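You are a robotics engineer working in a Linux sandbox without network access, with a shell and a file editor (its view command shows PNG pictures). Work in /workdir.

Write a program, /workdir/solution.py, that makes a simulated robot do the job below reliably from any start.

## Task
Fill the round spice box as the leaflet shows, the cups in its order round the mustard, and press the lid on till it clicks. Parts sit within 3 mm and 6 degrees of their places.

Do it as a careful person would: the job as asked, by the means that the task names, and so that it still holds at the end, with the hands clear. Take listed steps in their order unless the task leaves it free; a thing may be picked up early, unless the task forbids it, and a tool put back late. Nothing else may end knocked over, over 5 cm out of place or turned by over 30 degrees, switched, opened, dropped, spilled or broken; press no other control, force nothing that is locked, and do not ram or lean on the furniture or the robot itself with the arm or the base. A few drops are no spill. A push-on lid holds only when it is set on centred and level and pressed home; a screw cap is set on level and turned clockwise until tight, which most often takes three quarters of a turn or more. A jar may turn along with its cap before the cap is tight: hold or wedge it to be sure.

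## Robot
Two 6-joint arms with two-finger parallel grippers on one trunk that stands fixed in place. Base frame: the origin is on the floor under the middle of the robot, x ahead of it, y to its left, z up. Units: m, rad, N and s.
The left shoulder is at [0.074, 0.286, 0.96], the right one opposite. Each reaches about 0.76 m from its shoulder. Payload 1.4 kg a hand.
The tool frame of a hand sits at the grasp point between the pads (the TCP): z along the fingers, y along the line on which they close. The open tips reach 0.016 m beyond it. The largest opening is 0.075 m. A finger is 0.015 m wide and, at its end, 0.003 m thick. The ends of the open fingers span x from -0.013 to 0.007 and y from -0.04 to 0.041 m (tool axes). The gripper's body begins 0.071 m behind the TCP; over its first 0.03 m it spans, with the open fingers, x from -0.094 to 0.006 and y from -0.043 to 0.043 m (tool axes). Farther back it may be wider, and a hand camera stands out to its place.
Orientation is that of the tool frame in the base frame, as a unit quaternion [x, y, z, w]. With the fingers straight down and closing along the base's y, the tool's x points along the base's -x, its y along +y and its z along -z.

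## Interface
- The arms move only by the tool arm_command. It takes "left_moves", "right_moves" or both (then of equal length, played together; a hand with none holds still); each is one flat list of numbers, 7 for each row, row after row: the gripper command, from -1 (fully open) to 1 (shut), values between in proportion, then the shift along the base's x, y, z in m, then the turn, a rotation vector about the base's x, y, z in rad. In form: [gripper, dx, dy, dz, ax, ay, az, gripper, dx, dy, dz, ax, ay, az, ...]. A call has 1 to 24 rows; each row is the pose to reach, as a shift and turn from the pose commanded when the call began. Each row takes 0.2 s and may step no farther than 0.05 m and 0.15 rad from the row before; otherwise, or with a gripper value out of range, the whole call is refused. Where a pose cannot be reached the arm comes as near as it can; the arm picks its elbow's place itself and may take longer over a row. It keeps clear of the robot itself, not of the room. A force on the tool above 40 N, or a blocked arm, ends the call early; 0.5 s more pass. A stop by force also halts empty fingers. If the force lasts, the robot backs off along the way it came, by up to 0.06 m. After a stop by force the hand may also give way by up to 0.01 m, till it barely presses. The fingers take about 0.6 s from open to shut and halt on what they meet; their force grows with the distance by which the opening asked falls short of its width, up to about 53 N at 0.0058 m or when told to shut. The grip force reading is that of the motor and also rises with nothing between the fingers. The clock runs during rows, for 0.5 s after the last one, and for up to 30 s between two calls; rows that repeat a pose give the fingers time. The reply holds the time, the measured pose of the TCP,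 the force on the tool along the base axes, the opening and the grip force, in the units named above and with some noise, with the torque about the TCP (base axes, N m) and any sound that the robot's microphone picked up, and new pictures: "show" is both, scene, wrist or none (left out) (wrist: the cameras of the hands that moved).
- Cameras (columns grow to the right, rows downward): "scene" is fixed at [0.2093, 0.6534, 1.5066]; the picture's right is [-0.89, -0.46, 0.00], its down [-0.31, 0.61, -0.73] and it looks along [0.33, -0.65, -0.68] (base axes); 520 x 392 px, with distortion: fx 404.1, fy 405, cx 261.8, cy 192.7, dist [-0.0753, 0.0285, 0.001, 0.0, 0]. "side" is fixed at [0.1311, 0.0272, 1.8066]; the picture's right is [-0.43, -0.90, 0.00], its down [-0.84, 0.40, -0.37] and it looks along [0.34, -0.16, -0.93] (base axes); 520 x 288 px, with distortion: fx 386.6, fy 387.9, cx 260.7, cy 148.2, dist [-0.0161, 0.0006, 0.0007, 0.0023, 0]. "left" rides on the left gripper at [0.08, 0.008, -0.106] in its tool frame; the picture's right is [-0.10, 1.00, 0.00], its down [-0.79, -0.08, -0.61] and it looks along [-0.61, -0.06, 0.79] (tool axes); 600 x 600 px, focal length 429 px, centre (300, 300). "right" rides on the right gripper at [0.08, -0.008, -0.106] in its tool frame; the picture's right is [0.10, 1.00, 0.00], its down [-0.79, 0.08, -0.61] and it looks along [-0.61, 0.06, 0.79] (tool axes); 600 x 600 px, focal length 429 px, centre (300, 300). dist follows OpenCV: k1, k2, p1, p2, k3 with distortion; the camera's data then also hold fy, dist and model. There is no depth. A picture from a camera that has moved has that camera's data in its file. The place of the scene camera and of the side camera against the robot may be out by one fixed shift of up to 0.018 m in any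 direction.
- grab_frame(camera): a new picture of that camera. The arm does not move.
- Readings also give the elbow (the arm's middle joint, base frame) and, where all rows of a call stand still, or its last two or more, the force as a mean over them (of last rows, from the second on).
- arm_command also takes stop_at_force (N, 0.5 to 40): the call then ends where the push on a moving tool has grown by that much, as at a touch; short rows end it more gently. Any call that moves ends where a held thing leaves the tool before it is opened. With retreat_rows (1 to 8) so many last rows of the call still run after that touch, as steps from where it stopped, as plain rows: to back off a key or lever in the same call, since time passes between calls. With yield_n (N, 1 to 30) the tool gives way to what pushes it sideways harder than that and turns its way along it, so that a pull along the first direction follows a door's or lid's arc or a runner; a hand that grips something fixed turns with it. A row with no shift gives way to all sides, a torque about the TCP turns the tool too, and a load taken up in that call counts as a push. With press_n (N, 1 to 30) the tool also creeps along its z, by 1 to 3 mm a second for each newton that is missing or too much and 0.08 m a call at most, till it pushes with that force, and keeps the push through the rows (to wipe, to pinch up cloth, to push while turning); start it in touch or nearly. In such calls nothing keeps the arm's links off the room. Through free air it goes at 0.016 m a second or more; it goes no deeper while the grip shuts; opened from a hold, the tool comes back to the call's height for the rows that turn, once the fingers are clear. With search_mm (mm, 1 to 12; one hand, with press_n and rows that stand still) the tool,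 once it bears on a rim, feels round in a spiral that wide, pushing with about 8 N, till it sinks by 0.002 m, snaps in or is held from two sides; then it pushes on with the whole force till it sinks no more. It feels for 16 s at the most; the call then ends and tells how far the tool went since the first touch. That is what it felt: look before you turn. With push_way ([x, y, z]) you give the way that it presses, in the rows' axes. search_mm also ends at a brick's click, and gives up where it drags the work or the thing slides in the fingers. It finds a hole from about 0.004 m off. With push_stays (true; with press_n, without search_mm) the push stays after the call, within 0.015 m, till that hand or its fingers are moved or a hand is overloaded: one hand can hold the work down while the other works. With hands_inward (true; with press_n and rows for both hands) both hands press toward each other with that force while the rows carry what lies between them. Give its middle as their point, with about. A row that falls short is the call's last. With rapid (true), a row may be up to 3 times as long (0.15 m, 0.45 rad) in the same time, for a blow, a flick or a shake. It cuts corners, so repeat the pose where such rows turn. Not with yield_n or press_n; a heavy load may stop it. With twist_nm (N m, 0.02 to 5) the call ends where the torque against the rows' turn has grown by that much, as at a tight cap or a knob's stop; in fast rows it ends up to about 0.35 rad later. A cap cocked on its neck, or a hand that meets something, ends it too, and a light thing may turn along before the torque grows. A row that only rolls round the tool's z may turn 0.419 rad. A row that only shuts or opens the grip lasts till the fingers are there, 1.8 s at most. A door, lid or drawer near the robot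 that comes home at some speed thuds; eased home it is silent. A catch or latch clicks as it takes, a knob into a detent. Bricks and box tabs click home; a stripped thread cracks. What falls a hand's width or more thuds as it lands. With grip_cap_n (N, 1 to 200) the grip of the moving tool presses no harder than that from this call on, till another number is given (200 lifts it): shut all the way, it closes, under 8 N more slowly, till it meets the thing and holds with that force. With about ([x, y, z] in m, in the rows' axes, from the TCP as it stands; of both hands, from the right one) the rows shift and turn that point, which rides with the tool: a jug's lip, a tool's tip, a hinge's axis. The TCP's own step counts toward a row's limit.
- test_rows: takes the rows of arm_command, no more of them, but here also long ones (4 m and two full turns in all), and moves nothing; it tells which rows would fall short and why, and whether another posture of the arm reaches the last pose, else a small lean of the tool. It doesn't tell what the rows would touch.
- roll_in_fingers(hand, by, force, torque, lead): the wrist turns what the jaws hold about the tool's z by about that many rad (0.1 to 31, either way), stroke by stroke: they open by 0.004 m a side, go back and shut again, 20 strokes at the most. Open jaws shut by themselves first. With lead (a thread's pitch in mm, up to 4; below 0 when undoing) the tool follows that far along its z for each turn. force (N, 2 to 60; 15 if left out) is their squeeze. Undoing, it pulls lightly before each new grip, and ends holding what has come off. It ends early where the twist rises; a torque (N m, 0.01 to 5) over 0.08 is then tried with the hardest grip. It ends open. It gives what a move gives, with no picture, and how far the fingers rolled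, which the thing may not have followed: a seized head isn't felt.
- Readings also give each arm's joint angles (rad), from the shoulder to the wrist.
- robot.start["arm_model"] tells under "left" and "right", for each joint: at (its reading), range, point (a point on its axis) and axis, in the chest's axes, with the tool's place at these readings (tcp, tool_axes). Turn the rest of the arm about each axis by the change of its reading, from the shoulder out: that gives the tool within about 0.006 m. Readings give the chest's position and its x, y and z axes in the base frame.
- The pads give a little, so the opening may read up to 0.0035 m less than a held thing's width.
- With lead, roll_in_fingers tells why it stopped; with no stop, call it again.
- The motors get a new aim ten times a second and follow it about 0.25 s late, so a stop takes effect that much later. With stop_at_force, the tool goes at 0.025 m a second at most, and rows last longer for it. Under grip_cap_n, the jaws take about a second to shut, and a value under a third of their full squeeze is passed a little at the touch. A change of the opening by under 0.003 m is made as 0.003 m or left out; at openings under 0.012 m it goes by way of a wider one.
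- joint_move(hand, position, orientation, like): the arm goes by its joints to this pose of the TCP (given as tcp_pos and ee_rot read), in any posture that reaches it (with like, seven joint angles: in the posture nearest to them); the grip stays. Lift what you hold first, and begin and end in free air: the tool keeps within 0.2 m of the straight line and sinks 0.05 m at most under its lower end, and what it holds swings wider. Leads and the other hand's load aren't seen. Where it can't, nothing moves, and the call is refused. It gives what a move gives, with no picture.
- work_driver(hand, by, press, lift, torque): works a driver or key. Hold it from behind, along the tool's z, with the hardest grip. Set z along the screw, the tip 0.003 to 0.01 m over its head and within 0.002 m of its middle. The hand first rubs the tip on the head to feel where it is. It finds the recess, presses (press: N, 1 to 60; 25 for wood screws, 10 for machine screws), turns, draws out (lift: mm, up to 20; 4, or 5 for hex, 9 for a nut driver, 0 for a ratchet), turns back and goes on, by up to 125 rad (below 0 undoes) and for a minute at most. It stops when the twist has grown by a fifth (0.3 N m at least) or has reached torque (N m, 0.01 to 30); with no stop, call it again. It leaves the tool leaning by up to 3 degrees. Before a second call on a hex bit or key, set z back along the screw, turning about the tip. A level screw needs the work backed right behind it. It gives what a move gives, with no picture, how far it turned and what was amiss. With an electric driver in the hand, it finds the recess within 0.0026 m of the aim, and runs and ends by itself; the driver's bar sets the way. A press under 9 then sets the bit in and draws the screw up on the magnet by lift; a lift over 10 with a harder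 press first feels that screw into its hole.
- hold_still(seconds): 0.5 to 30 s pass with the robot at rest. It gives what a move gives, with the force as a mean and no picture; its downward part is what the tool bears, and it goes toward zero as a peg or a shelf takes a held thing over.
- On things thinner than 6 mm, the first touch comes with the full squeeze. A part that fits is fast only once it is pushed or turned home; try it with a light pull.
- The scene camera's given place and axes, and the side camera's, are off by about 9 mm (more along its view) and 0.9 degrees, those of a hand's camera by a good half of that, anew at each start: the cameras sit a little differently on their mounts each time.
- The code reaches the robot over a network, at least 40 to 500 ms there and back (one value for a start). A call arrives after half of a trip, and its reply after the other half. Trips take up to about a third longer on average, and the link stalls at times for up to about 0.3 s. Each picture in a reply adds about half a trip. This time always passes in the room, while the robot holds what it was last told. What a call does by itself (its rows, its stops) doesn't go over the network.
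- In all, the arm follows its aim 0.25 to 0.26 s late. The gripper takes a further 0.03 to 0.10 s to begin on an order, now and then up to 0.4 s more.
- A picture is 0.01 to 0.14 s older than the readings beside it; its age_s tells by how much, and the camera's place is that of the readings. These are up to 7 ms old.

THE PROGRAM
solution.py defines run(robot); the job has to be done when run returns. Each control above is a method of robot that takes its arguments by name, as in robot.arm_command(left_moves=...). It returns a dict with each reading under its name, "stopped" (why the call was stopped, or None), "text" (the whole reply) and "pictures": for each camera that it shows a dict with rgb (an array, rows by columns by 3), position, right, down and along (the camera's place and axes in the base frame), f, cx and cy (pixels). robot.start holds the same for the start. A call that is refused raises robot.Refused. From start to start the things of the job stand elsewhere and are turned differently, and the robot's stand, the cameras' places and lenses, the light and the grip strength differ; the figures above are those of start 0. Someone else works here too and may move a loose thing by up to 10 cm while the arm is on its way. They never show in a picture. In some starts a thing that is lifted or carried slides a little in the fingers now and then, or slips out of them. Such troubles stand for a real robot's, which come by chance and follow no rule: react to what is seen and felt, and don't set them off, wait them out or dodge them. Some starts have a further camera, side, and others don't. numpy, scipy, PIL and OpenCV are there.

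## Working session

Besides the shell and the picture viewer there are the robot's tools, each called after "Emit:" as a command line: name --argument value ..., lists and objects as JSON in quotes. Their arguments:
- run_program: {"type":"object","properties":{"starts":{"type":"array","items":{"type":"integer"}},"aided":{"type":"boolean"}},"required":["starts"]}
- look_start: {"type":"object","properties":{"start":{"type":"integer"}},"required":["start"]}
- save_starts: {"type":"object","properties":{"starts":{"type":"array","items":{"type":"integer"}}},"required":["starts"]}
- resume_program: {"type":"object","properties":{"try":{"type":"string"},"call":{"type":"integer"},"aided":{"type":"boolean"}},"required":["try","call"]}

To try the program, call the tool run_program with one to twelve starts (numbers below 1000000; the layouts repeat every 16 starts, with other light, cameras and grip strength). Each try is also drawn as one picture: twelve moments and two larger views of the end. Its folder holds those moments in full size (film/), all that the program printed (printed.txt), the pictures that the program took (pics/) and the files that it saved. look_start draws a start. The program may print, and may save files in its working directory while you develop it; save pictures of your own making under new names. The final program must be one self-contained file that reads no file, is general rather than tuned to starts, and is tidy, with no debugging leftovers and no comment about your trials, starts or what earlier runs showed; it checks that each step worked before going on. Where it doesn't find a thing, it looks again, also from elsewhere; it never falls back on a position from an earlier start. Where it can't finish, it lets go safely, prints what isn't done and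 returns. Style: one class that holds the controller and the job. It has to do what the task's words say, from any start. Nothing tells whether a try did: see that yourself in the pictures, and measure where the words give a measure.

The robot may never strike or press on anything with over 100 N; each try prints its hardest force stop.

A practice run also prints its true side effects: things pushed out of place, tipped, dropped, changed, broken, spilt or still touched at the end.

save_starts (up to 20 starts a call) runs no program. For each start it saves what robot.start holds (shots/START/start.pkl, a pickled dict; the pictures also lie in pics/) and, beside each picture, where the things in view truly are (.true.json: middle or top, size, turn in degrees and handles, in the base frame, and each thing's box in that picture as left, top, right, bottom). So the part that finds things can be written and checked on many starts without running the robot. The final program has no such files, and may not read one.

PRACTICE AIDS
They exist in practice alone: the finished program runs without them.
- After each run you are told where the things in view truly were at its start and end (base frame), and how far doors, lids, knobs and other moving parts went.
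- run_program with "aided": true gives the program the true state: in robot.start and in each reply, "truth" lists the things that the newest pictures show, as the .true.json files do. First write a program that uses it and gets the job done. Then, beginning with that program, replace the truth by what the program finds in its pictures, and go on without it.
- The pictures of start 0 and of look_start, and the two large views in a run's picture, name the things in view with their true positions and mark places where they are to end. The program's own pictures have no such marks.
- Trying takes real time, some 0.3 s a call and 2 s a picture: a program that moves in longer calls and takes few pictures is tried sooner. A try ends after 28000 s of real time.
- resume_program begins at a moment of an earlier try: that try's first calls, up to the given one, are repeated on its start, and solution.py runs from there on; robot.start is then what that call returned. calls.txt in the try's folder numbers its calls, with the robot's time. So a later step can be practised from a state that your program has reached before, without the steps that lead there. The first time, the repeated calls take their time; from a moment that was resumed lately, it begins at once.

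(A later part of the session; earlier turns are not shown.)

```bash
cd /workdir; ls runs | tail -20; wc -l src/*
```

```text
025_start2
025_start3
025_start4
025_start5
026_start2
026_start5
027_start6
027_start7
028_start11
028_start9
029_start208
029_start209
029_start210
029_start211
029_start216
029_start218
029_start220
029_start221
029_start222
029_start223
  226 src/a_geo.py
  170 src/b1_vis.py
  230 src/b2_shapes.py
   42 src/b3_cal.py
   45 src/b4_plan.py
  497 src/c_job.py
 1210 total
```

```bash
cd /workdir; cat src/c_job.py
```

```text
class SpiceBoxJob:
    """Steers both arms through the job. The left one brings plate and lid, the right one all else."""

    def __init__(self, robot):
        self.robot, self.reading = robot, robot.start
        self.left, self.right = read_arm(robot.start, "left"), read_arm(robot.start, "right")
        self.table = WORKTOP
        self.poses = {}  # where each thing was last seen
        self.packed = {}  # the parts in the box, each in the axes of what carries it
        self.tries = dict.fromkeys(PLACES, 0)

    # Moving

    def joints(self, arm):
        return joints_for(arm, read_tool(self.reading, arm.hand))[0]

    def tool(self, arm):
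        return true_tool(arm, self.joints(arm))

    def opening(self, arm):
        return self.reading[arm.hand + "_opening"]

    def lag(self, arm):
        """How far friction holds each joint behind its command."""
        return np.clip(joints_for(arm, arm.command)[0] - arm.sag - self.joints(arm), -JOINT_LAG, JOINT_LAG)

    def send(self, arm, poses, **options):
        """Command these poses, a row for each; tells whether the rows ran to their end."""
        rows = [[1 - 2 * arm.opening / WIDE_OPEN, *difference(pose, arm.command)] for pose in poses]
        self.reading = self.robot.arm_command(**{arm.hand + "_moves": np.ravel(rows).tolist()}, **options)
        arrived = not self.reading["stopped"] and "out of reach" not in self.reading["text"]
        arm.command = poses[-1] if arrived else read_tool(self.reading, arm.hand)
        return arrived

    def move(self, arm, *goals, pace, rest=1):
        """Go straight from pose to pose, leading each joint by as much as weight and friction hold it back."""
        lag, poses = self.lag(arm), []
        last = joints_for(arm, arm.command)[0] - arm.sag - lag
        for goal in goals:
            for pose in path(arm, true_tool(arm, last), pulled_in(arm, goal), pace):
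                aim = readings_for(arm, pose)
                lag, last = np.clip(lag + 3 * (aim - last), -JOINT_LAG, JOINT_LAG), aim
                poses.append(tool_at(arm, aim + lag + arm.sag))
        poses, arm.leading = poses + poses[-1:] * rest, True
        arrived = all(self.send(arm, poses[first:first + 24]) for first in range(0, len(poses), 24))
        if arrived:
            arm.sag = np.clip(arm.sag + np.clip(0.4 * (last - self.joints(arm)), -0.003, 0.003), -0.03, 0.03)
        return arrived

    def set_fingers(self, arm, opening, force=20):
        """Open or shut the fingers, with the joints eased so that the hand stays where it is."""
        if arm.leading:
            self.send(arm, [tool_at(arm, joints_for(arm, arm.command)[0] - self.lag(arm))])
        arm.opening, arm.leading = opening, False
        self.send(arm, [arm.command] * 4, grip_cap_n=force)

    def press(self, arm, force, **options):
        """Push straight down with this force; tells whether something was heard to click home."""
        if self.send(arm, [arm.command] * 15, press_n=force, push_way=[0, 0, -1], **options):
            arm.command = tool_at(arm, self.joints(arm) + arm.sag)
        return any(sound in str(self.reading.get("heard")) for sound in ("snap", "click"))

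    def obstacles(self, but=None):
        return np.vstack([posts_at(KINDS[name], pose) for name, pose in self.poses.items() if name != but]
                         + [(0, 0, self.table, 2)])

    def lifted(self, arm, pose):
        """The pose, raised till the hand and its load are above all that stands on the table."""
        top = max(self.obstacles(arm.load and arm.load.name)[:, 2].max(), self.table + BOX_HEIGHT)
        if arm.load:
            lowest = bulk(KINDS[arm.load.name], pose @ arm.load.held)[:, 2].min() - 0.011
        else:
            lowest = apply(pose, hand_points(arm.opening))[:, 2].min() - 0.028
        return shift(max(top - lowest, 0) * Z) @ pose

    def rise(self, arm):
        above = self.lifted(arm, self.tool(arm))
        return above[2, 3] < self.tool(arm)[2, 3] + 0.004 or self.move(arm, above, pace=0.012)

    def travel(self, arm, goal):
        """Go up, and across to the goal or to a safe height over it, and let the arm come to rest."""
        if self.rise(arm):
            self.move(arm, self.lifted(arm, goal), pace=0.025 if arm.load else 0.035, rest=7)

    def park(self, arm):
        self.travel(arm, placed(hand_down(0, 0), arm.points[0] * (1, 1, 0) + (0.3, 0, self.table + 0.2)))

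    # Looking

    def view(self, arm):
        """A new picture from this hand's camera, with its own fingers marked as hiding the scene."""
        picture = self.robot.grab_frame(camera=arm.hand)["pictures"][arm.hand]
        view = make_view(picture, self.tool(arm) @ arm.mount)
        view.joints, view.steel = self.joints(arm), arm.steel
        view.clear[round(view.centre[1] + 0.33 * view.focal):] = 0
        for side in (1, -1):
            corners = finger_corners(self.opening(arm), side, np.r_[FINGER_OUTLINE, FINGER_ROOT])
            view = without(view, apply(self.tool(arm), corners), convex=False)
        return view

    def look_at(self, arm, point, heading, tilt, lean, distance):
        """Look at a point from these angles (in degrees), tilting further where reach is short."""
        heading = bearing(point - arm.points[0]) + heading * DEG
        for tilt in range(tilt, max(tilt, 25) + 1):
            pose = hand_down(heading, tilt * DEG, lean * DEG)
            pose = placed(pose, point - apply(pose @ arm.mount, distance * SIGHT))
            if leeway(arm, pose) > 0.005:
                break
        self.rise(arm)
        arm.opening = WIDE_OPEN
        self.travel(arm, pose)
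        return self.view(arm)

    def lookouts(self, arm, name):
        """Where and how to look for a thing: at its last place from three sides, then all over the table."""
        for angles in (NEAR, (40, 0, 0, 0.3), (-40, 0, 0, 0.3)):
            if name in self.poses:
                yield origin(self.poses[name]), angles
        inward = -np.sign(arm.points[0, 1])
        for reach, swing in product((0.49, 0.6, 0.36), (0, 25, 50, -25)):
            point = arm.points[0] * (1, 1, 0) + reach * toward(inward * swing * DEG) + (self.table + 0.02) * Z
            yield point, (0, 0, 0, 0.34)

    def place_of(self, name):
        return self.poses[carrier(name)] @ PLACES[name]

    def notice(self, view, name):
        """Note where the view shows things of this one's kind; gives the names of those seen."""
        kind = KINDS[name]
        names = [other for other in KINDS if KINDS[other] is kind]
        expected = [self.poses[other] for other in names if other in self.poses]
        if kind in (BOX, CUP):
            poses = spot(view, kind, self.table + TRAY_FLOOR - kind.bottom, expected)
        else:
            box = self.poses["box"]
            poses = spot(without(view, bulk(BOX, box)), kind, self.table + TRAY_FLOOR - kind.bottom, expected)
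            if self.tries[names[0]]:
                poses += [pose for pose in spot(view, kind, self.place_of(name)[2, 3], expected)
                          if norm(origin(pose - box)) < BOX_RADIUS]
        seen = {}
        for pose in poses:
            free = [other for other in names if other not in seen and (kind is not CUP or other == spice_in(view, pose))]
            if free:
                seen[min(free, key=lambda other: norm(origin(self.poses[other] - pose))
                         if other in self.poses else 0.03)] = pose
        for other, pose in seen.items():
            before = bearing(self.poses[other][:3, 0] if other in self.poses else -X)
            self.poses[other] = facing_like(kind, pose, before)
        return list(seen)

    def find(self, arm, name):
        """Look for a thing till it is seen from near by; gives that view."""
        for point, angles in self.lookouts(arm, name):
            view = self.look_at(arm, point, *angles)
            if name not in self.notice(view, name):
                continue
            if angles == NEAR and norm(origin(self.poses[name]) - point) < 0.03:
                return view
            view = self.look_at(arm, origin(self.poses[name]), angles[0], *NEAR[1:])
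            if name in self.notice(view, name):
                return view
        raise RuntimeError(f"the {name} cannot be found")

    def find_box(self):
        """Look at the box from near by, going by what covers it if anything does; gives the view."""
        box = self.poses["box"]
        for cover in ("lid", "plate"):
            if cover in self.poses and norm(origin(self.poses[cover] - box)) < BOX_RADIUS:
                view = self.find(self.right, cover)
                self.poses["box"] = facing_like(BOX, self.poses[cover] @ inv(PLACES[cover]), bearing(box[:3, 0]))
                if not self.track(view, "box", box_wall, SLIDING):
                    self.poses["box"] = box
                return view
        return self.find(self.right, "box")

    def calibrate(self, arm):
        """Measure an arm's errors by looking at the cups from many sides; gives the height of their rims."""
        arm.mount, rims = placed(arm.mount, CAMERAS[arm.hand]), self.table + TRAY_FLOOR + CUP_HEIGHT
        for point, angles in self.lookouts(arm, "mustard"):
            cups = spot(self.look_at(arm, point, *angles), CUP, rims)
            if len(cups) < 4:
                continue
            middle = np.mean([origin(cup) for cup in cups], 0)
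            views = [self.look_at(arm, middle, *angles) for angles in SURVEY]
            cups = [(view, cup) for view in views for cup in spot(view, CUP, middle[2])]
            if len(cups) < 2 * len(views):
                continue
            solve_mount(arm, views)
            arm.steel = np.median([rim_colour(view, cup) for view, cup in cups], 0)
            height, error = solve_calibration(
                arm, [(spice_in(view, cup), view.joints, origin(inv(view.pose) @ cup)) for view, cup in cups])
            if error < 0.0015:
                return height
        raise RuntimeError(f"the {arm.hand} arm cannot be calibrated on the cups")

    def carrier_shape(self, name):
        """The outline of what a part is set on."""
        if name == "lid":
            plate = self.packed["plate"]
            return lambda eye: np.r_[box_wall(eye), moved(plate_shape(apply(inv(plate), eye)), plate)]
        if name in SLOTS:
            return plate_shape
        return lambda eye: box_shape(eye, [self.packed[cup] for cup in CUPS if cup in self.packed])

    def track(self, view, name, shape, doubt=LEVEL):
        """Refine the pose of a thing that is about where it was; tells whether it is there."""
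        found = fit(view, shape, self.poses[name], doubt)
        there = found.support > 0.45 and found.seen > 0.05
        if there:
            self.poses[name] = found.pose
        return there

    def settle(self, view, name):
        """Refine the pose of a part that rests near its place, where its height is known; tells whether it is there."""
        pose, place = self.poses[name], self.place_of(name)
        ray = origin(pose - view.pose)
        self.poses[name] = placed(place @ levelled(inv(place) @ pose), origin(pose) + ray * (place - pose)[2, 3] / ray[2])
        return self.track(view, name, KINDS[name].shape, SLIDING)

    # Handling

    def holds(self, arm):
        """Whether the load is still in the fingers; forgets it if not."""
        if arm.load and self.opening(arm) < KINDS[arm.load.name].width - 0.005:
            arm.load = None
        return arm.load is not None

    def steer(self, arm, goal, heights, measure, tolerances):
        """Come down on a goal, lining up at each of these heights over it; measure() gives the goal anew.

        The hand always arrives from above, so that friction holds it back in the same way each time.
        """
        stage = misses = 0
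        for _ in range(6 * len(heights)):
            hop = [shift((heights[stage] + 0.007) * Z) @ goal] if misses or not stage else []
            self.move(arm, *hop, shift(heights[stage] * Z) @ goal, pace=0.006)
            seen = measure()
            if seen is None:
                return False
            goal = shift(np.clip(0.5 * origin(goal - seen), -0.0007, 0.0007)) @ seen
            error = origin(seen - self.tool(arm)) + heights[stage] * Z
            level = 0.0015 if stage == len(heights) - 1 else 0.0045
            if norm(error[:2]) < tolerances[stage] + 0.00025 * misses and abs(error[2]) < level + 0.0005 * misses:
                stage, misses = stage + 1, 0
            elif misses == 4:
                stage, misses = 0, 0
            else:
                misses += 1
            if stage == len(heights):
                return True
        return False

    def pick(self, arm, name):
        """Take a part where it was last seen; tells whether the hand has it."""
        kind = KINDS[name]
        plan = plan_transfer(arm, kind, self.poses[name], self.place_of(name), self.obstacles(name))

        def measure():
            view = self.view(arm)
            there = any(self.track(view, name, kind.whole, doubt) for doubt in (np.minimum(LEVEL, kind.doubt), kind.doubt))
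            return self.poses[name] @ plan.take if there else None

        arm.opening = plan.opening
        self.travel(arm, self.poses[name] @ plan.take)
        if not self.steer(arm, self.poses[name] @ plan.take, (0.04, 0.019, 0), measure, (0.004, 0.002, 0.0012)):
            return False
        taken = self.tool(arm)
        held = inv(taken) @ self.poses[name] @ plan.take @ plan.held
        held[1, 3] = plan.held[1, 3]
        self.set_fingers(arm, 0, kind.force)
        if abs(self.opening(arm) - kind.width) > 0.004:
            self.set_fingers(arm, plan.opening)
            return False
        self.packed.pop(name, None)
        arm.load = SimpleNamespace(name=name, held=held, source=self.poses[name], taken=taken)
        return True

    def sight(self, arm, resting=False):
        """Look at the load and its place with the right hand's camera; gives the pose that joins them."""
        if not self.holds(arm):
            return None
        name, kind = arm.load.name, KINDS[arm.load.name]
        view, tool = self.view(self.right), self.tool(arm)
        self.poses[name] = tool @ arm.load.held
        if arm is self.left:
            view = without(view, apply(tool, hand_points(self.opening(arm))))
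        plain = arm is self.left or (self.poses[name] - self.place_of(name))[2, 3] > kind.heights[0] - 0.007
        if plain and not self.track(view, name, kind.whole, kind.play):
            return None
        if not self.track(without(view, bulk(kind, self.poses[name])), carrier(name), self.carrier_shape(name),
                          SLIDING if arm is self.left else LEVEL):
            return None
        if resting:
            self.settle(view, name)
        arm.load.held = inv(tool) @ self.poses[name]
        return self.place_of(name) @ inv(arm.load.held)

    def place(self, arm):
        """Bring the load to its place; tells whether it got there."""
        name, kind = arm.load.name, KINDS[arm.load.name]
        if arm is self.left:
            self.rise(arm)
            view = self.look_at(self.right, origin(self.poses["box"]), *WATCH)
            view = without(view, bulk(kind, self.tool(arm) @ arm.load.held))
            if not self.track(view, "box", self.carrier_shape(name)):
                return False
        goal = self.place_of(name) @ inv(arm.load.held)
        self.travel(arm, goal)
        return self.holds(arm) and self.steer(arm, goal, kind.heights, lambda: self.sight(arm), (0.0016, 0.0016, 0.0011))

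    def bed_down(self, arm):
        """Let the spoon or a stick come to rest, where the camera judges it best, and set it right from there."""
        name, kind = arm.load.name, KINDS[arm.load.name]
        for _ in range(3):
            self.set_fingers(arm, kind.openings[-1])
            goal = self.sight(arm, resting=True)
            if goal is None or norm(origin(goal - self.tool(arm))) < 0.0016:
                return
            self.set_fingers(arm, 0, kind.force)
            arm.load.held[1, 3] = 0
            self.steer(arm, self.place_of(name) @ inv(arm.load.held), kind.heights[-1:], lambda: self.sight(arm), [0.0008])

    def press_lid(self, arm):
        """Press the held lid home, feeling for its seat if need be, and ease off; tells whether it clicked."""
        clicked = self.press(arm, 28) or self.press(arm, 30, search_mm=4) or self.press(arm, 30)
        return self.press(arm, 1) or clicked

    def let_go(self, arm, name):
        self.set_fingers(arm, KINDS[name].openings[-1])
        arm.load = None
        self.rise(arm)

    def put_back(self, arm):
        """Set down what the hand still holds where it was taken from."""
        if self.holds(arm):
            self.poses[arm.load.name] = arm.load.source
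            self.travel(arm, arm.load.taken)
            self.move(arm, arm.load.taken, pace=0.008)
            self.let_go(arm, arm.load.name)

    def count_try(self, name):
        if self.tries[name] == 8:
            raise RuntimeError(f"the {name} will not go into its place")
        self.tries[name] += 1

    def transfer(self, arm, name):
        """Carry a part to its place, or else back to where it lay; tells whether it got there."""
        if arm is self.left:
            self.park(self.right)
        self.find(arm, name)
        self.count_try(name)
        done = self.pick(arm, name) and self.place(arm) and (name != "lid" or self.press_lid(arm))
        if done and name in SLOTS:
            self.bed_down(arm)
        if done:
            self.let_go(arm, name)
        self.put_back(arm)
        if arm is self.left:
            self.park(arm)
        return done

    def nudge(self, arm, name):
        """Push a cup the last bit to its place from within, by opening the fingers wider and wider."""
        self.count_try(name)
        seat, place = self.packed.pop(name), origin(self.place_of(name))
        way, heading = unit((place - origin(self.poses[name])) * (1, 1, 0)), bearing(place - arm.points[0])
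        roll = turn(Z * wrapped(heading + np.pi / 2 - bearing(way), np.pi))
        for tilt in range(5, 30):
            stance = shift(0.003 * (way - Z)) @ hand_down(heading, tilt * DEG) @ roll @ shift(-PAD)
            if leeway(arm, shift(place + 0.04 * Z) @ stance) > 0.006:
                break

        def measure():
            nonlocal seat
            view = self.view(arm)
            if not self.track(view, "box", self.carrier_shape(name)):
                return None
            self.poses[name] = self.poses["box"] @ seat
            if not self.settle(view, name):
                return None
            seat = inv(self.poses["box"]) @ self.poses[name]
            return shift(origin(self.place_of(name))) @ stance

        arm.opening, opening = 0, 0.016
        self.travel(arm, shift(place) @ stance)
        inside = self.steer(arm, shift(place) @ stance, (0.03, 0), measure, (0.003, 0.0013))
        while inside and opening < 0.028:
            self.set_fingers(arm, opening)
            self.set_fingers(arm, 0.006)
            short = 0 if measure() is None else origin(self.place_of(name) - self.poses[name]) @ way
            if short < 0.0004:
                break
            opening += 1.5 * short
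        self.rise(arm)

    # The job

    def draw_box_near(self):
        """Hook the box by its rim and draw it to where both arms reach all of it, about level with the nearest cup."""
        arm = self.right
        line = max(arm.points[0, 0] + 0.35, min(self.poses[cup][0, 3] for cup in CUPS) - 0.03)
        for _ in range(4):
            middle = origin(self.poses["box"])
            if middle[0] < line + 0.012:
                self.poses["box"] = facing_like(BOX, self.poses["box"], bearing(middle - arm.points[0]) + 188 * DEG)
                return
            hook = shift(middle + (-0.04, 0, -0.014)) @ hand_down(bearing(middle - arm.points[0]), 20 * DEG) @ shift(-PAD)
            self.travel(arm, hook)
            if self.track(self.view(arm), "box", box_shape):
                self.set_fingers(arm, 0.01)
                self.move(arm, hook, *(shift((line - middle[0] - slack) * X) @ hook for slack in (0.026, 0.012)), pace=0.008)
                self.poses["box"] = shift((line - middle[0]) * X) @ self.poses["box"]
            self.find(arm, "box")
        raise RuntimeError("the box cannot be brought within reach")

    def near_place(self, name, reach):
        pose = self.poses[name]
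        return norm(origin(pose - self.place_of(name))) < reach and pose[2, 2] > np.cos(8 * DEG)

    def in_place(self, name):
        """Whether a part was last seen well within the 3 mm and 6 degrees; each try asks for less to spare."""
        if name not in self.packed:
            return False
        kind, place = KINDS[name], PLACES[name]
        error = difference(facing_like(kind, self.packed[name], bearing(place[:3, 0])), place)
        margin = min(kind.margin + 0.0003 * (self.tries[name] - 1), 0.0028)
        return norm(error[:3]) < margin and norm(error[3:]) < 6 * DEG * max(margin / 0.003, 0.65)

    def inspect(self, names):
        """Look at the box, and note which of these parts are in it and where."""
        view, base = self.find_box(), carrier(names[0])
        self.poses.update({name: self.poses[base] @ self.packed.pop(name) for name in names if name in self.packed})
        seen = self.notice(view, names[0])
        if KINDS[names[-1]] is not KINDS[names[0]]:
            seen += self.notice(view, names[-1])
        seen = [name for name in names if name in seen and norm(origin(self.poses[name] - self.poses[base])) < BOX_INSIDE]
        for name in seen:
            if name != "plate" and self.near_place(name, 0.01):
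                self.settle(view, name)
        # The box is round: it is taken to be turned as the ring of cups in it is.
        turns = np.array([bearing(origin(inv(self.poses[base]) @ self.poses[cup])) - bearing(origin(PLACES[cup]))
                          for cup in RING if cup in seen] or [0])
        self.poses[base] = self.poses[base] @ turn(Z * (turns[0] + np.median(wrapped(turns - turns[0]))))
        self.packed.update({name: inv(self.poses[base]) @ self.poses[name] for name in seen})

    def pack(self, arm, names):
        """Bring these parts to their places in turn, and go back to any that is not there."""
        while astray := [name for name in names if not self.in_place(name)]:
            name = astray[0]
            if not self.packed:
                self.draw_box_near()
            if name in CUPS and name in self.packed and self.near_place(name, 0.008):
                self.nudge(arm, name)
            else:
                self.transfer(arm, name)
            self.inspect(names)

    def shut(self):
        """Set the lid on the box and press it, till it clicks."""
        while "lid" not in self.packed:
            self.inspect(("plate",))
            if "plate" not in self.packed:
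                raise RuntimeError("the plate is no longer seen on the box")
            if self.transfer(self.left, "lid"):
                self.packed["lid"] = PLACES["lid"]

    def fill(self):
        self.park(self.left)
        self.table = self.calibrate(self.right) - CUP_HEIGHT - TRAY_FLOOR
        for name in CUPS + ("box",):
            if name not in self.poses:
                self.find(self.right, name)
        self.pack(self.right, CUPS)
        self.park(self.right)
        self.calibrate(self.left)
        box = self.poses["box"]
        self.find(self.left, "box")
        self.left.stand, self.poses["box"] = shift(origin(box - self.poses["box"])), box
        self.find(self.left, "lid")
        self.pack(self.left, ("plate",))
        self.pack(self.right, tuple(SLOTS))
        self.shut()

    def run(self):
        try:
            self.fill()
        except (RuntimeError, self.robot.Refused) as trouble:
            print(f"Stopped: {trouble}. Not done:", ", ".join(name for name in PLACES if not self.in_place(name)))
        for arm in (self.left, self.right):
            self.put_back(arm)
            self.park(arm)


def run(robot):
    SpiceBoxJob(robot).run()
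```

```bash
cd /workdir; cat src/a_geo.py src/b1_vis.py
```

```text
"""Fill the round spice box as its leaflet shows and press the lid on.

Each arm first calibrates its joints and its camera on the round things in view. Every part is then
picked, measured in the fingers and steered to its place by the hand camera, and checked there.
Poses are 4 x 4 matrices in the base frame; lengths are in metres.
"""
from itertools import product
from types import SimpleNamespace

import cv2
import numpy as np
from numpy.linalg import inv, norm
from scipy.optimize import least_squares
from scipy.spatial.transform import Rotation

DEG = np.pi / 180
X, Y, Z = np.eye(3)
SQUARE = ((-1, -1), (1, -1), (1, 1), (-1, 1), (-1, -1))

# The leaflet: the cups clockwise round the mustard, and the spoon's slot over the last of them.
RING = ("urad dal", "chilli", "turmeric", "chana dal", "fennel", "cumin")
CUPS = ("mustard",) + RING
STICKS = ("first stick", "second stick")
RING_RADIUS, SLOT_RADIUS = 0.0505, 0.042

# The parts. Cups, box and plate have their origin in the middle of their rim; the x of box and plate
# points to the last cup and the spoon's slot. The lid has its origin in the middle of its lower edge.
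# Sticks and spoon have theirs in their middle, with x along them, toward the spoon's bowl.
CUP_RADIUS, CUP_INSIDE, CUP_BODY, CUP_HEIGHT = 0.0241, 0.0204, 0.023, 0.036
BOX_RADIUS, BOX_INSIDE, BOX_HEIGHT = 0.0796, 0.076, 0.048
PLATE_RADIUS, PLATE_FLOOR = 0.0795, -0.0047
LID_RADIUS = 0.084
TRAY_FLOOR = 0.004
WORKTOP = 0.75  # a usual table's height, which serves until the table is measured

# The spices beside the steel of their cups, as logarithms: red, red over green, green over blue.
COLOURS = {"mustard": (-1.26, 0.03, 0.0), "urad dal": (-0.11, 0.02, 0.08), "chilli": (-0.31, 0.74, 0.05),
           "turmeric": (-0.27, 0.26, 0.81), "chana dal": (-0.24, 0.36, 0.49), "fennel": (-0.5, -0.14, 0.41),
           "cumin": (-0.58, 0.15, 0.19)}
BRASS, CINNAMON = (0.11, 0.28), (0.37, 0.15)

# A finger's outline in the hand's picture, in tool axes; y counts outward from the pad.
FINGER_OUTLINE = np.array([(-0.026, 0, -0.0136), (-0.005, 0, 0.0138), (0.0063, 0, 0.015),
                           (0.006, 0.0028, 0.016), (0.006, 0.0084, -0.011), (0.006, 0.0186, -0.036)])
FINGER_ROOT = np.array([(0.006, 0.027, -0.058), (-0.09, 0.027, -0.058), (-0.09, 0, -0.058)])
WIDE_OPEN = 0.075
CAMERAS = {"left": (0.08, 0.008, -0.106), "right": (0.08, -0.008, -0.106)}
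PAD = np.array((-0.001, 0, 0.010))  # where the fingers take hold, in tool axes
SIGHT = np.array((0, -0.25, 0.968))  # the line of sight past the fingers, in camera axes
JOINTS = [0, 1, 3, 4, 5, 6]
JOINT_LAG = np.array([0.0022, 0.005, 0.002, 0.0025, 0.003, 0.002])

# Ways to look at a point: heading, tilt and lean of the hand in degrees, and the camera's distance.
SURVEY = ((80, 0, -10, 0.24), (45, 15, 10, 0.22), (0, -8, 0, 0.3), (0, 25, 0, 0.26), (-45, 15, -10, 0.22),
          (-80, 0, 10, 0.24), (0, 0, 20, 0.2), (0, 10, 0, 0.17), (0, 0, -20, 0.2))
NEAR, WATCH = (0, 0, 0, 0.25), (25, 33, 0, 0.32)

# How far a pose is in doubt: along x, y and z, and about them.
LOOSE = (0.006, 0.006, 0.004, 0.03, 0.03, 0.1)
LYING = (0.006, 0.006, 0.001, 0.004, 0.004, 0.1)
LEVEL = (0.004, 0.004, 0.003, 0.004, 0.004, 0.03)
SLIDING = (0.004, 0.004, 0.00002, 0.0002, 0.0002, 0.03)
HELD = (0.002, 0.002, 0.002, 0.02, 0.02, 0.02)


def turn(vector):
    """The pose that turns by a rotation vector."""
    pose = np.eye(4)
    pose[:3, :3] = cv2.Rodrigues(np.asarray(vector, float))[0]
    return pose


def shift(vector):
    """The pose that shifts by a vector."""
    pose = np.eye(4)
    pose[:3, 3] = vector
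    return pose


def origin(pose):
    return pose[:3, 3].copy()


def placed(pose, point):
    """The pose with its origin moved to the point."""
    return shift(point - origin(pose)) @ pose


def levelled(pose):
    return placed(turn(Z * bearing(pose[:3, 0])), origin(pose))


def nudged(pose, change):
    """The pose shifted by change[:3] and turned about its origin by change[3:]."""
    return placed(turn(change[3:]) @ pose, origin(pose) + change[:3])


def difference(goal, pose):
    """The change that nudges the pose to the goal."""
    rotation = Rotation.from_matrix(goal[:3, :3] @ pose[:3, :3].T)
    return np.r_[origin(goal) - origin(pose), rotation.as_rotvec()]


def apply(pose, points):
    return np.asarray(points) @ pose[:3, :3].T + pose[:3, 3]


def unit(vectors):
    return vectors / (norm(vectors, axis=-1, keepdims=True) + 1e-12)


def bearing(vector):
    return np.arctan2(vector[1], vector[0])


def toward(angle):
    return np.stack([np.cos(angle), np.sin(angle), np.zeros_like(angle)], -1)


def wrapped(angle, period=2 * np.pi):
    return (angle + period / 2) % period - period / 2


def hand_down(heading, tilt, lean=0.0):
    """Fingers down and camera behind; tilted toward the heading, then leant about it."""
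    return turn(Z * heading) @ turn(X * lean) @ turn(Y * (np.pi - tilt))


def read_tool(reading, hand):
    """The tool's pose as the motors tell it."""
    return placed(turn(Rotation.from_quat(reading[hand + "_ee_rot"]).as_rotvec()), reading[hand + "_tcp_pos"])


def read_camera(picture):
    axes = np.array([picture["right"], picture["down"], picture["along"]]).T
    return placed(turn(Rotation.from_matrix(axes).as_rotvec()), picture["position"])


def read_arm(start, hand):
    """An arm's dimensions, from the robot's own model of it, and its state."""
    model, chest = start["arm_model"][hand], np.array(start["chest position"])
    points = np.array(model["point"])[JOINTS] + chest
    axes = unit(np.array(model["axis"])[JOINTS])
    tool = shift(np.array(model["tcp"]) + chest)
    tool[:3, :3] = Rotation.from_matrix(np.array(model["tool_axes"]).T).as_matrix()
    wrist = points[5] + axes[5] * ((points[4] - points[5]) @ axes[5])
    arm = SimpleNamespace(
        points=points, axes=axes, tool=tool, at=np.array(model["at"])[JOINTS],
        limits=np.array(model["range"])[JOINTS], wrist=apply(inv(tool), wrist),
        shoulder=norm((points[1] - points[0])[:2]), upper=norm(points[2] - points[1]),
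        fore=norm(points[3] - points[2]), link=norm(wrist - points[3]), sign=np.ones(6), zero=np.zeros(6),
        hand=hand, mount=inv(read_tool(start, hand)) @ read_camera(start["pictures"][hand]),
        stand=np.eye(4), offsets=np.zeros(6), gains=np.zeros(6), middle=np.zeros(6),
        command=read_tool(start, hand), sag=np.zeros(6), leading=False, opening=WIDE_OPEN, steel=np.zeros(3), load=None)
    angles = joints_for(arm, tool)[0]
    arm.sign = np.sign(joints_for(arm, tool_at(arm, arm.at + 0.02))[0] - angles)
    arm.zero = arm.at - arm.sign * angles
    return arm


def tool_at(arm, joints):
    """Forward kinematics."""
    pose = np.eye(4)
    for point, axis, angle in zip(arm.points, arm.axes, joints - arm.at):
        link = turn(axis * angle)
        link[:3, 3] = point - link[:3, :3] @ point
        pose = pose @ link
    return pose @ arm.tool


def joints_for(arm, pose):
    """Inverse kinematics, elbow up: the joint angles, and how much reach is to spare."""
    wrist = apply(pose, arm.wrist) - arm.points[0]
    swing = bearing(wrist)
    out, side, along = toward(swing), toward(swing + np.pi / 2), pose[:3, 2]
    pitch = np.arctan2(along @ out, along[2]) % (2 * np.pi)
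    ahead = wrist @ out - arm.shoulder - arm.link * np.sin(pitch)
    up = wrist[2] + arm.points[0, 2] - arm.points[1, 2] - arm.link * np.cos(pitch)
    span = np.hypot(ahead, up)
    elbow = np.arccos(np.clip((span ** 2 - arm.upper ** 2 - arm.fore ** 2) / (2 * arm.upper * arm.fore), -1, 1))
    shoulder = np.arctan2(ahead, up) - np.arctan2(arm.fore * np.sin(elbow), arm.upper + arm.fore * np.cos(elbow))
    roll = np.arctan2(side @ pose[:3, 0], side @ pose[:3, 1])
    angles = np.array([swing, shoulder, elbow, pitch - shoulder - elbow, np.arcsin(along @ side), roll])
    return arm.zero + arm.sign * angles, arm.upper + arm.fore - span


def true_tool(arm, joints):
    """Where the tool truly is when the joints read these angles."""
    return arm.stand @ tool_at(arm, joints + arm.offsets + arm.gains * (joints - arm.middle))


def readings_for(arm, pose):
    """The angles that the joints read when the tool truly is at this pose."""
    angles = joints_for(arm, inv(arm.stand) @ pose)[0]
    return (angles - arm.offsets + arm.gains * arm.middle) / (1 + arm.gains)


def leeway(arm, pose):
    """About how far the pose is from being out of the arm's reach."""
    angles = readings_for(arm, pose)
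    room = np.minimum(angles - arm.limits[:, 0], arm.limits[:, 1] - angles).min()
    return min(joints_for(arm, inv(arm.stand) @ pose)[1] - 0.008, 0.15 * (room - 0.04))


def pulled_in(arm, pose):
    """The pose, tilted a little and then drawn toward the arm's foot, as far as it takes to reach it."""
    for step in range(150):
        inward = (arm.points[0] - origin(pose)) * (1, 1, 0)
        if leeway(arm, pose) >= 0 or norm(inward) < 0.25:
            break
        if step < 6:
            pose = nudged(pose, np.r_[0, 0, 0, 0.5 * DEG * np.cross(Z, unit(inward))])
        else:
            pose = shift(0.002 * unit(inward)) @ pose
    return pose


def path(arm, first, last, pace):
    """The tool's poses along a straight line, turning the way round that the wrist can go."""
    joints = readings_for(arm, last) - readings_for(arm, first)
    spin = joints[0] - joints[5]
    spin += wrapped(bearing(last[:3, 1]) - bearing(first[:3, 1]) - spin)
    change = difference(placed(turn(-spin * Z) @ last, origin(last)), first)
    count = int(max(norm(change[:3]) / pace, (abs(spin) + norm(change[3:])) / 0.115)) + 1
    return [pulled_in(arm, nudged(nudged(first, change * share), np.r_[0, 0, 0, spin * share * Z]))
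            for share in np.arange(1, count + 1) / count]


def make_view(picture, pose):
    """A picture made ready for measuring; "tone" holds brightness, two colour differences and warmth."""
    rgb = cv2.GaussianBlur(np.asarray(picture["rgb"], np.float32), (0, 0), 0.8)
    tone = rgb @ np.array([[1 / 3, 1, -0.5], [1 / 3, -1, -0.5], [1 / 3, 0, 1]], np.float32)
    shares = (rgb + 10) / cv2.blur(rgb + 10, (81, 81))
    tone = np.dstack([tone, shares[..., 0] - shares[..., 2]])
    tone[..., 1:] = cv2.GaussianBlur(tone[..., 1:], (0, 0), 0.8)
    return SimpleNamespace(picture=picture, rgb=rgb, tone=tone, pose=pose, focal=picture["f"],
                           centre=np.array([picture["cx"], picture["cy"]]) - 0.5,
                           clear=np.pad(np.ones(np.subtract(rgb.shape[:2], 8), np.uint8), 4))


def project(view, points):
    local = apply(inv(view.pose), points)
    return local[..., :2] / np.maximum(local[..., 2:], 0.005) * view.focal + view.centre


def lookup(image, pixels):
    """The image's values at the nearest pixels."""
    spots = np.clip(np.rint(pixels), 0, np.subtract(image.shape[1::-1], 1)).astype(int)
    return image[spots[..., 1], spots[..., 0]]


def sample(image, pixels):
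    """The image's values, interpolated, at a table of pixels."""
    return cv2.remap(image, pixels.astype(np.float32), None, cv2.INTER_LINEAR)


def without(view, points, convex=True):
    """The view with the part that these points enclose marked as hidden."""
    corners = np.rint(project(view, points)).astype(np.int32)
    corners = cv2.convexHull(corners) if convex else corners
    clear = cv2.polylines(cv2.fillPoly(view.clear.copy(), [corners], 0), [corners], True, 0, 7)
    return SimpleNamespace(**{**vars(view), "clear": clear})


# An outline is a table with a row for each of its points: place, direction of the edge, and
# contrast: how the left of the edge, seen from above, differs from its right.
DARKER, EITHER, BRIGHTER, WARMER = range(-1, 3)


def circle(radius, height=0.0, contrast=EITHER):
    count = round(460 * np.sqrt(radius))
    angles = np.arange(count) * 2 * np.pi / count
    return np.c_[radius * toward(angles) + height * Z, toward(angles + np.pi / 2), np.full(count, contrast)]


def lines(corners, spacing=0.002, contrast=EITHER):
    corners = np.array(corners)
    spans = np.diff(corners, axis=0)
    counts = np.ceil(norm(spans, axis=1) / spacing).astype(int)
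    line = np.repeat(np.arange(len(spans)), counts)
    shares = np.concatenate([np.arange(0.5, count) / count for count in counts])
    return np.c_[corners[line] + spans[line] * shares[:, None], unit(spans[line]), np.full(len(line), contrast)]


def moved(outline, pose):
    return np.c_[apply(pose, outline[:, :3]), outline[:, 3:6] @ pose[:3, :3].T, outline[:, 6]]


def rounded(outline, eye, radius):
    """The contour, on the eye's right, of a rod of this radius along the outline (below 0: on its left)."""
    return np.c_[outline[:, :3] + radius * unit(np.cross(outline[:, 3:6], eye - outline[:, :3])), outline[:, 3:]]


def facing(outline, eye, least=0.15):
    """The part of a circle round an upright wall that is turned toward the eye."""
    return outline[np.sum(unit(outline[:, :2]) * unit(eye[:2] - outline[:, :2]), 1) > least]


def contour(points, eye, contrast):
    """The contour of the convex body round these points."""
    rays = (points - eye) @ np.linalg.svd(eye[None])[2].T
    corners = points[cv2.convexHull(np.float32(rays[:, 1:] / rays[:, :1]), returnPoints=False).ravel()]
    sense = 1 if np.cross(corners, np.roll(corners, -1, 0)).sum(0) @ eye > 0 else -1
    return lines(np.r_[corners, corners[:1]][::sense], contrast=contrast)


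def trace(view, shape, pose):
    """A shape's outline as this view sees it: points, their pixels, the edges' normals and contrasts."""
    outline = moved(shape(apply(inv(pose), origin(view.pose))), pose)
    points = outline[:, :3]
    pixels = project(view, points)
    along = unit(project(view, points + 1e-4 * outline[:, 3:6]) - pixels)
    return points, pixels, np.c_[along[:, 1], -along[:, 0]], outline[:, 6]


def relative(change, brightness):
    """A change of tone, made independent of the light."""
    return change / np.where([True, True, True, False], brightness + 30, np.float32(1.5))


def edge_strength(change, contrast):
    signed = np.where(contrast == WARMER, change[..., 3], change[..., 0] * contrast)
    return np.where(contrast == EITHER, norm(change[..., :3], axis=-1), np.maximum(signed, 0))


def grid(reach, step, heights=(0.0,)):
    """Level shifts within this reach, at each of the heights."""
    line = np.arange(-round(reach / step), round(reach / step) + 1) * step
    shifts = np.stack(np.meshgrid(line, line, heights), -1).reshape(-1, 3)
    return shifts[norm(shifts[:, :2], axis=1) <= reach + step / 2]


def around(view, pose, reach, depth):
    """Level shifts within a reach, each also moved along the line of sight by up to this depth."""
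    shifts = grid(reach, 0.001, np.arange(-round(depth / 0.002), round(depth / 0.002) + 1) * 0.002)
    ray = origin(pose) - origin(view.pose)
    return shifts + shifts[:, 2:] * (ray / ray[2] - Z)


def match(view, shape, pose, shifts):
    """How well the shape's outline lies on edges of the picture, for each shift of the pose."""
    if not hasattr(view, "slopes"):
        tone = cv2.GaussianBlur(view.tone, (0, 0), 0.9)
        brightness = cv2.blur(tone[..., 0], (15, 15))[..., None]
        view.slopes = [relative(cv2.Sobel(tone, -1, k, 1 - k, scale=1 / 8), brightness) for k in (1, 0)]
    traced = trace(view, shape, pose)
    points, _, normals, contrast = (table[::1 + len(table) * len(shifts) // 3000000] for table in traced)
    pixels = project(view, points + shifts[:, None])
    change = lookup(view.slopes[0], pixels) * normals[:, :1] + lookup(view.slopes[1], pixels) * normals[:, 1:]
    strength, seen = edge_strength(change, contrast), lookup(view.clear, pixels)
    counts = seen.sum(1)
    return np.sum(seen * strength / (strength + 0.03), 1) / np.maximum(counts, 0.8 * counts.max() + 1)


def nearest_edges(view, pixels, normals, contrast, reach):
    """How far along its normal each pixel lies from an edge, and how distinct that edge is (0 to 1)."""
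    steps = np.arange(-reach - 1, reach + 1.1, 0.5)
    profile = sample(view.tone, pixels[:, None] + normals[:, None] * steps[:, None])
    change = relative(profile[:, 2:] - profile[:, :-2], profile[..., :1].mean(1, keepdims=True))
    strength = edge_strength(change, contrast[:, None])
    before, here, after, steps = strength[:, :-2], strength[:, 1:-1], strength[:, 2:], steps[2:-2]
    distinct = here ** 2 / (here ** 2 + 0.015 ** 2) * (here >= before) * (here > after)
    best = np.arange(len(pixels)), np.argmax(distinct * np.sqrt(here) * np.exp(-(steps / reach) ** 2), 1)
    fine = 0.25 * (after - before)[best] / np.maximum((2 * here - before - after)[best], 1e-9)
    return steps[best[1]] + np.clip(fine, -0.25, 0.25), distinct[best] * lookup(view.clear, pixels)


def refine(view, shape, pose, guess, doubt):
    """Draw a shape from a pose onto the nearest edges, bound to a guess that is in doubt by so much.

    Gives the pose, the share of the outline that is in view, and the share of that which lies on edges.
    """
    trust = np.diag(1 / np.square(doubt))
    for reach in (4, 3, 2, 2):
        points, pixels, normals, contrast = trace(view, shape, pose)
        gaps, distinct = nearest_edges(view, pixels, normals, contrast, reach)
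        pull = np.stack([np.sum((project(view, points + 1e-5 * axis) - pixels) * normals, 1) / 1e-5
                         for axis in (X, Y, Z)], 1)
        slopes = np.c_[pull, np.cross(points - origin(pose), pull)]
        change, astray = np.zeros(6), difference(pose, guess)
        for scale in (reach, reach / 2, reach / 3):
            weights = 0.5 * distinct / (1 + ((gaps - slopes @ change) / scale) ** 2)
            change = np.linalg.solve((slopes.T * weights) @ slopes + trust, slopes.T @ (weights * gaps) - trust @ astray)
        pose = nudged(pose, change)
    seen = lookup(view.clear, pixels)
    support = np.sum(distinct * (abs(gaps - slopes @ change) < 1.3)) / max(seen.sum(), 1)
    return SimpleNamespace(pose=pose, seen=seen.mean(), support=support)


def fit(view, shape, guess, doubt):
    """The best fit of a shape within twice the doubt of the guess."""
    shifts = around(view, guess, max(2 * doubt[0], 0.007), 2 * doubt[2])
    shifts = shifts[np.argsort(-match(view, shape, guess, shifts))]
    starts = shifts[np.sort(np.unique(shifts[:, 2].round(4), return_index=True)[1])[:4]]
    fits = [refine(view, shape, shift(start) @ guess, guess, doubt) for start in (np.zeros(3), *starts)]
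    return max(fits, key=lambda found: found.support - 0.03 * norm(origin(found.pose - guess) / doubt[:3]))
```

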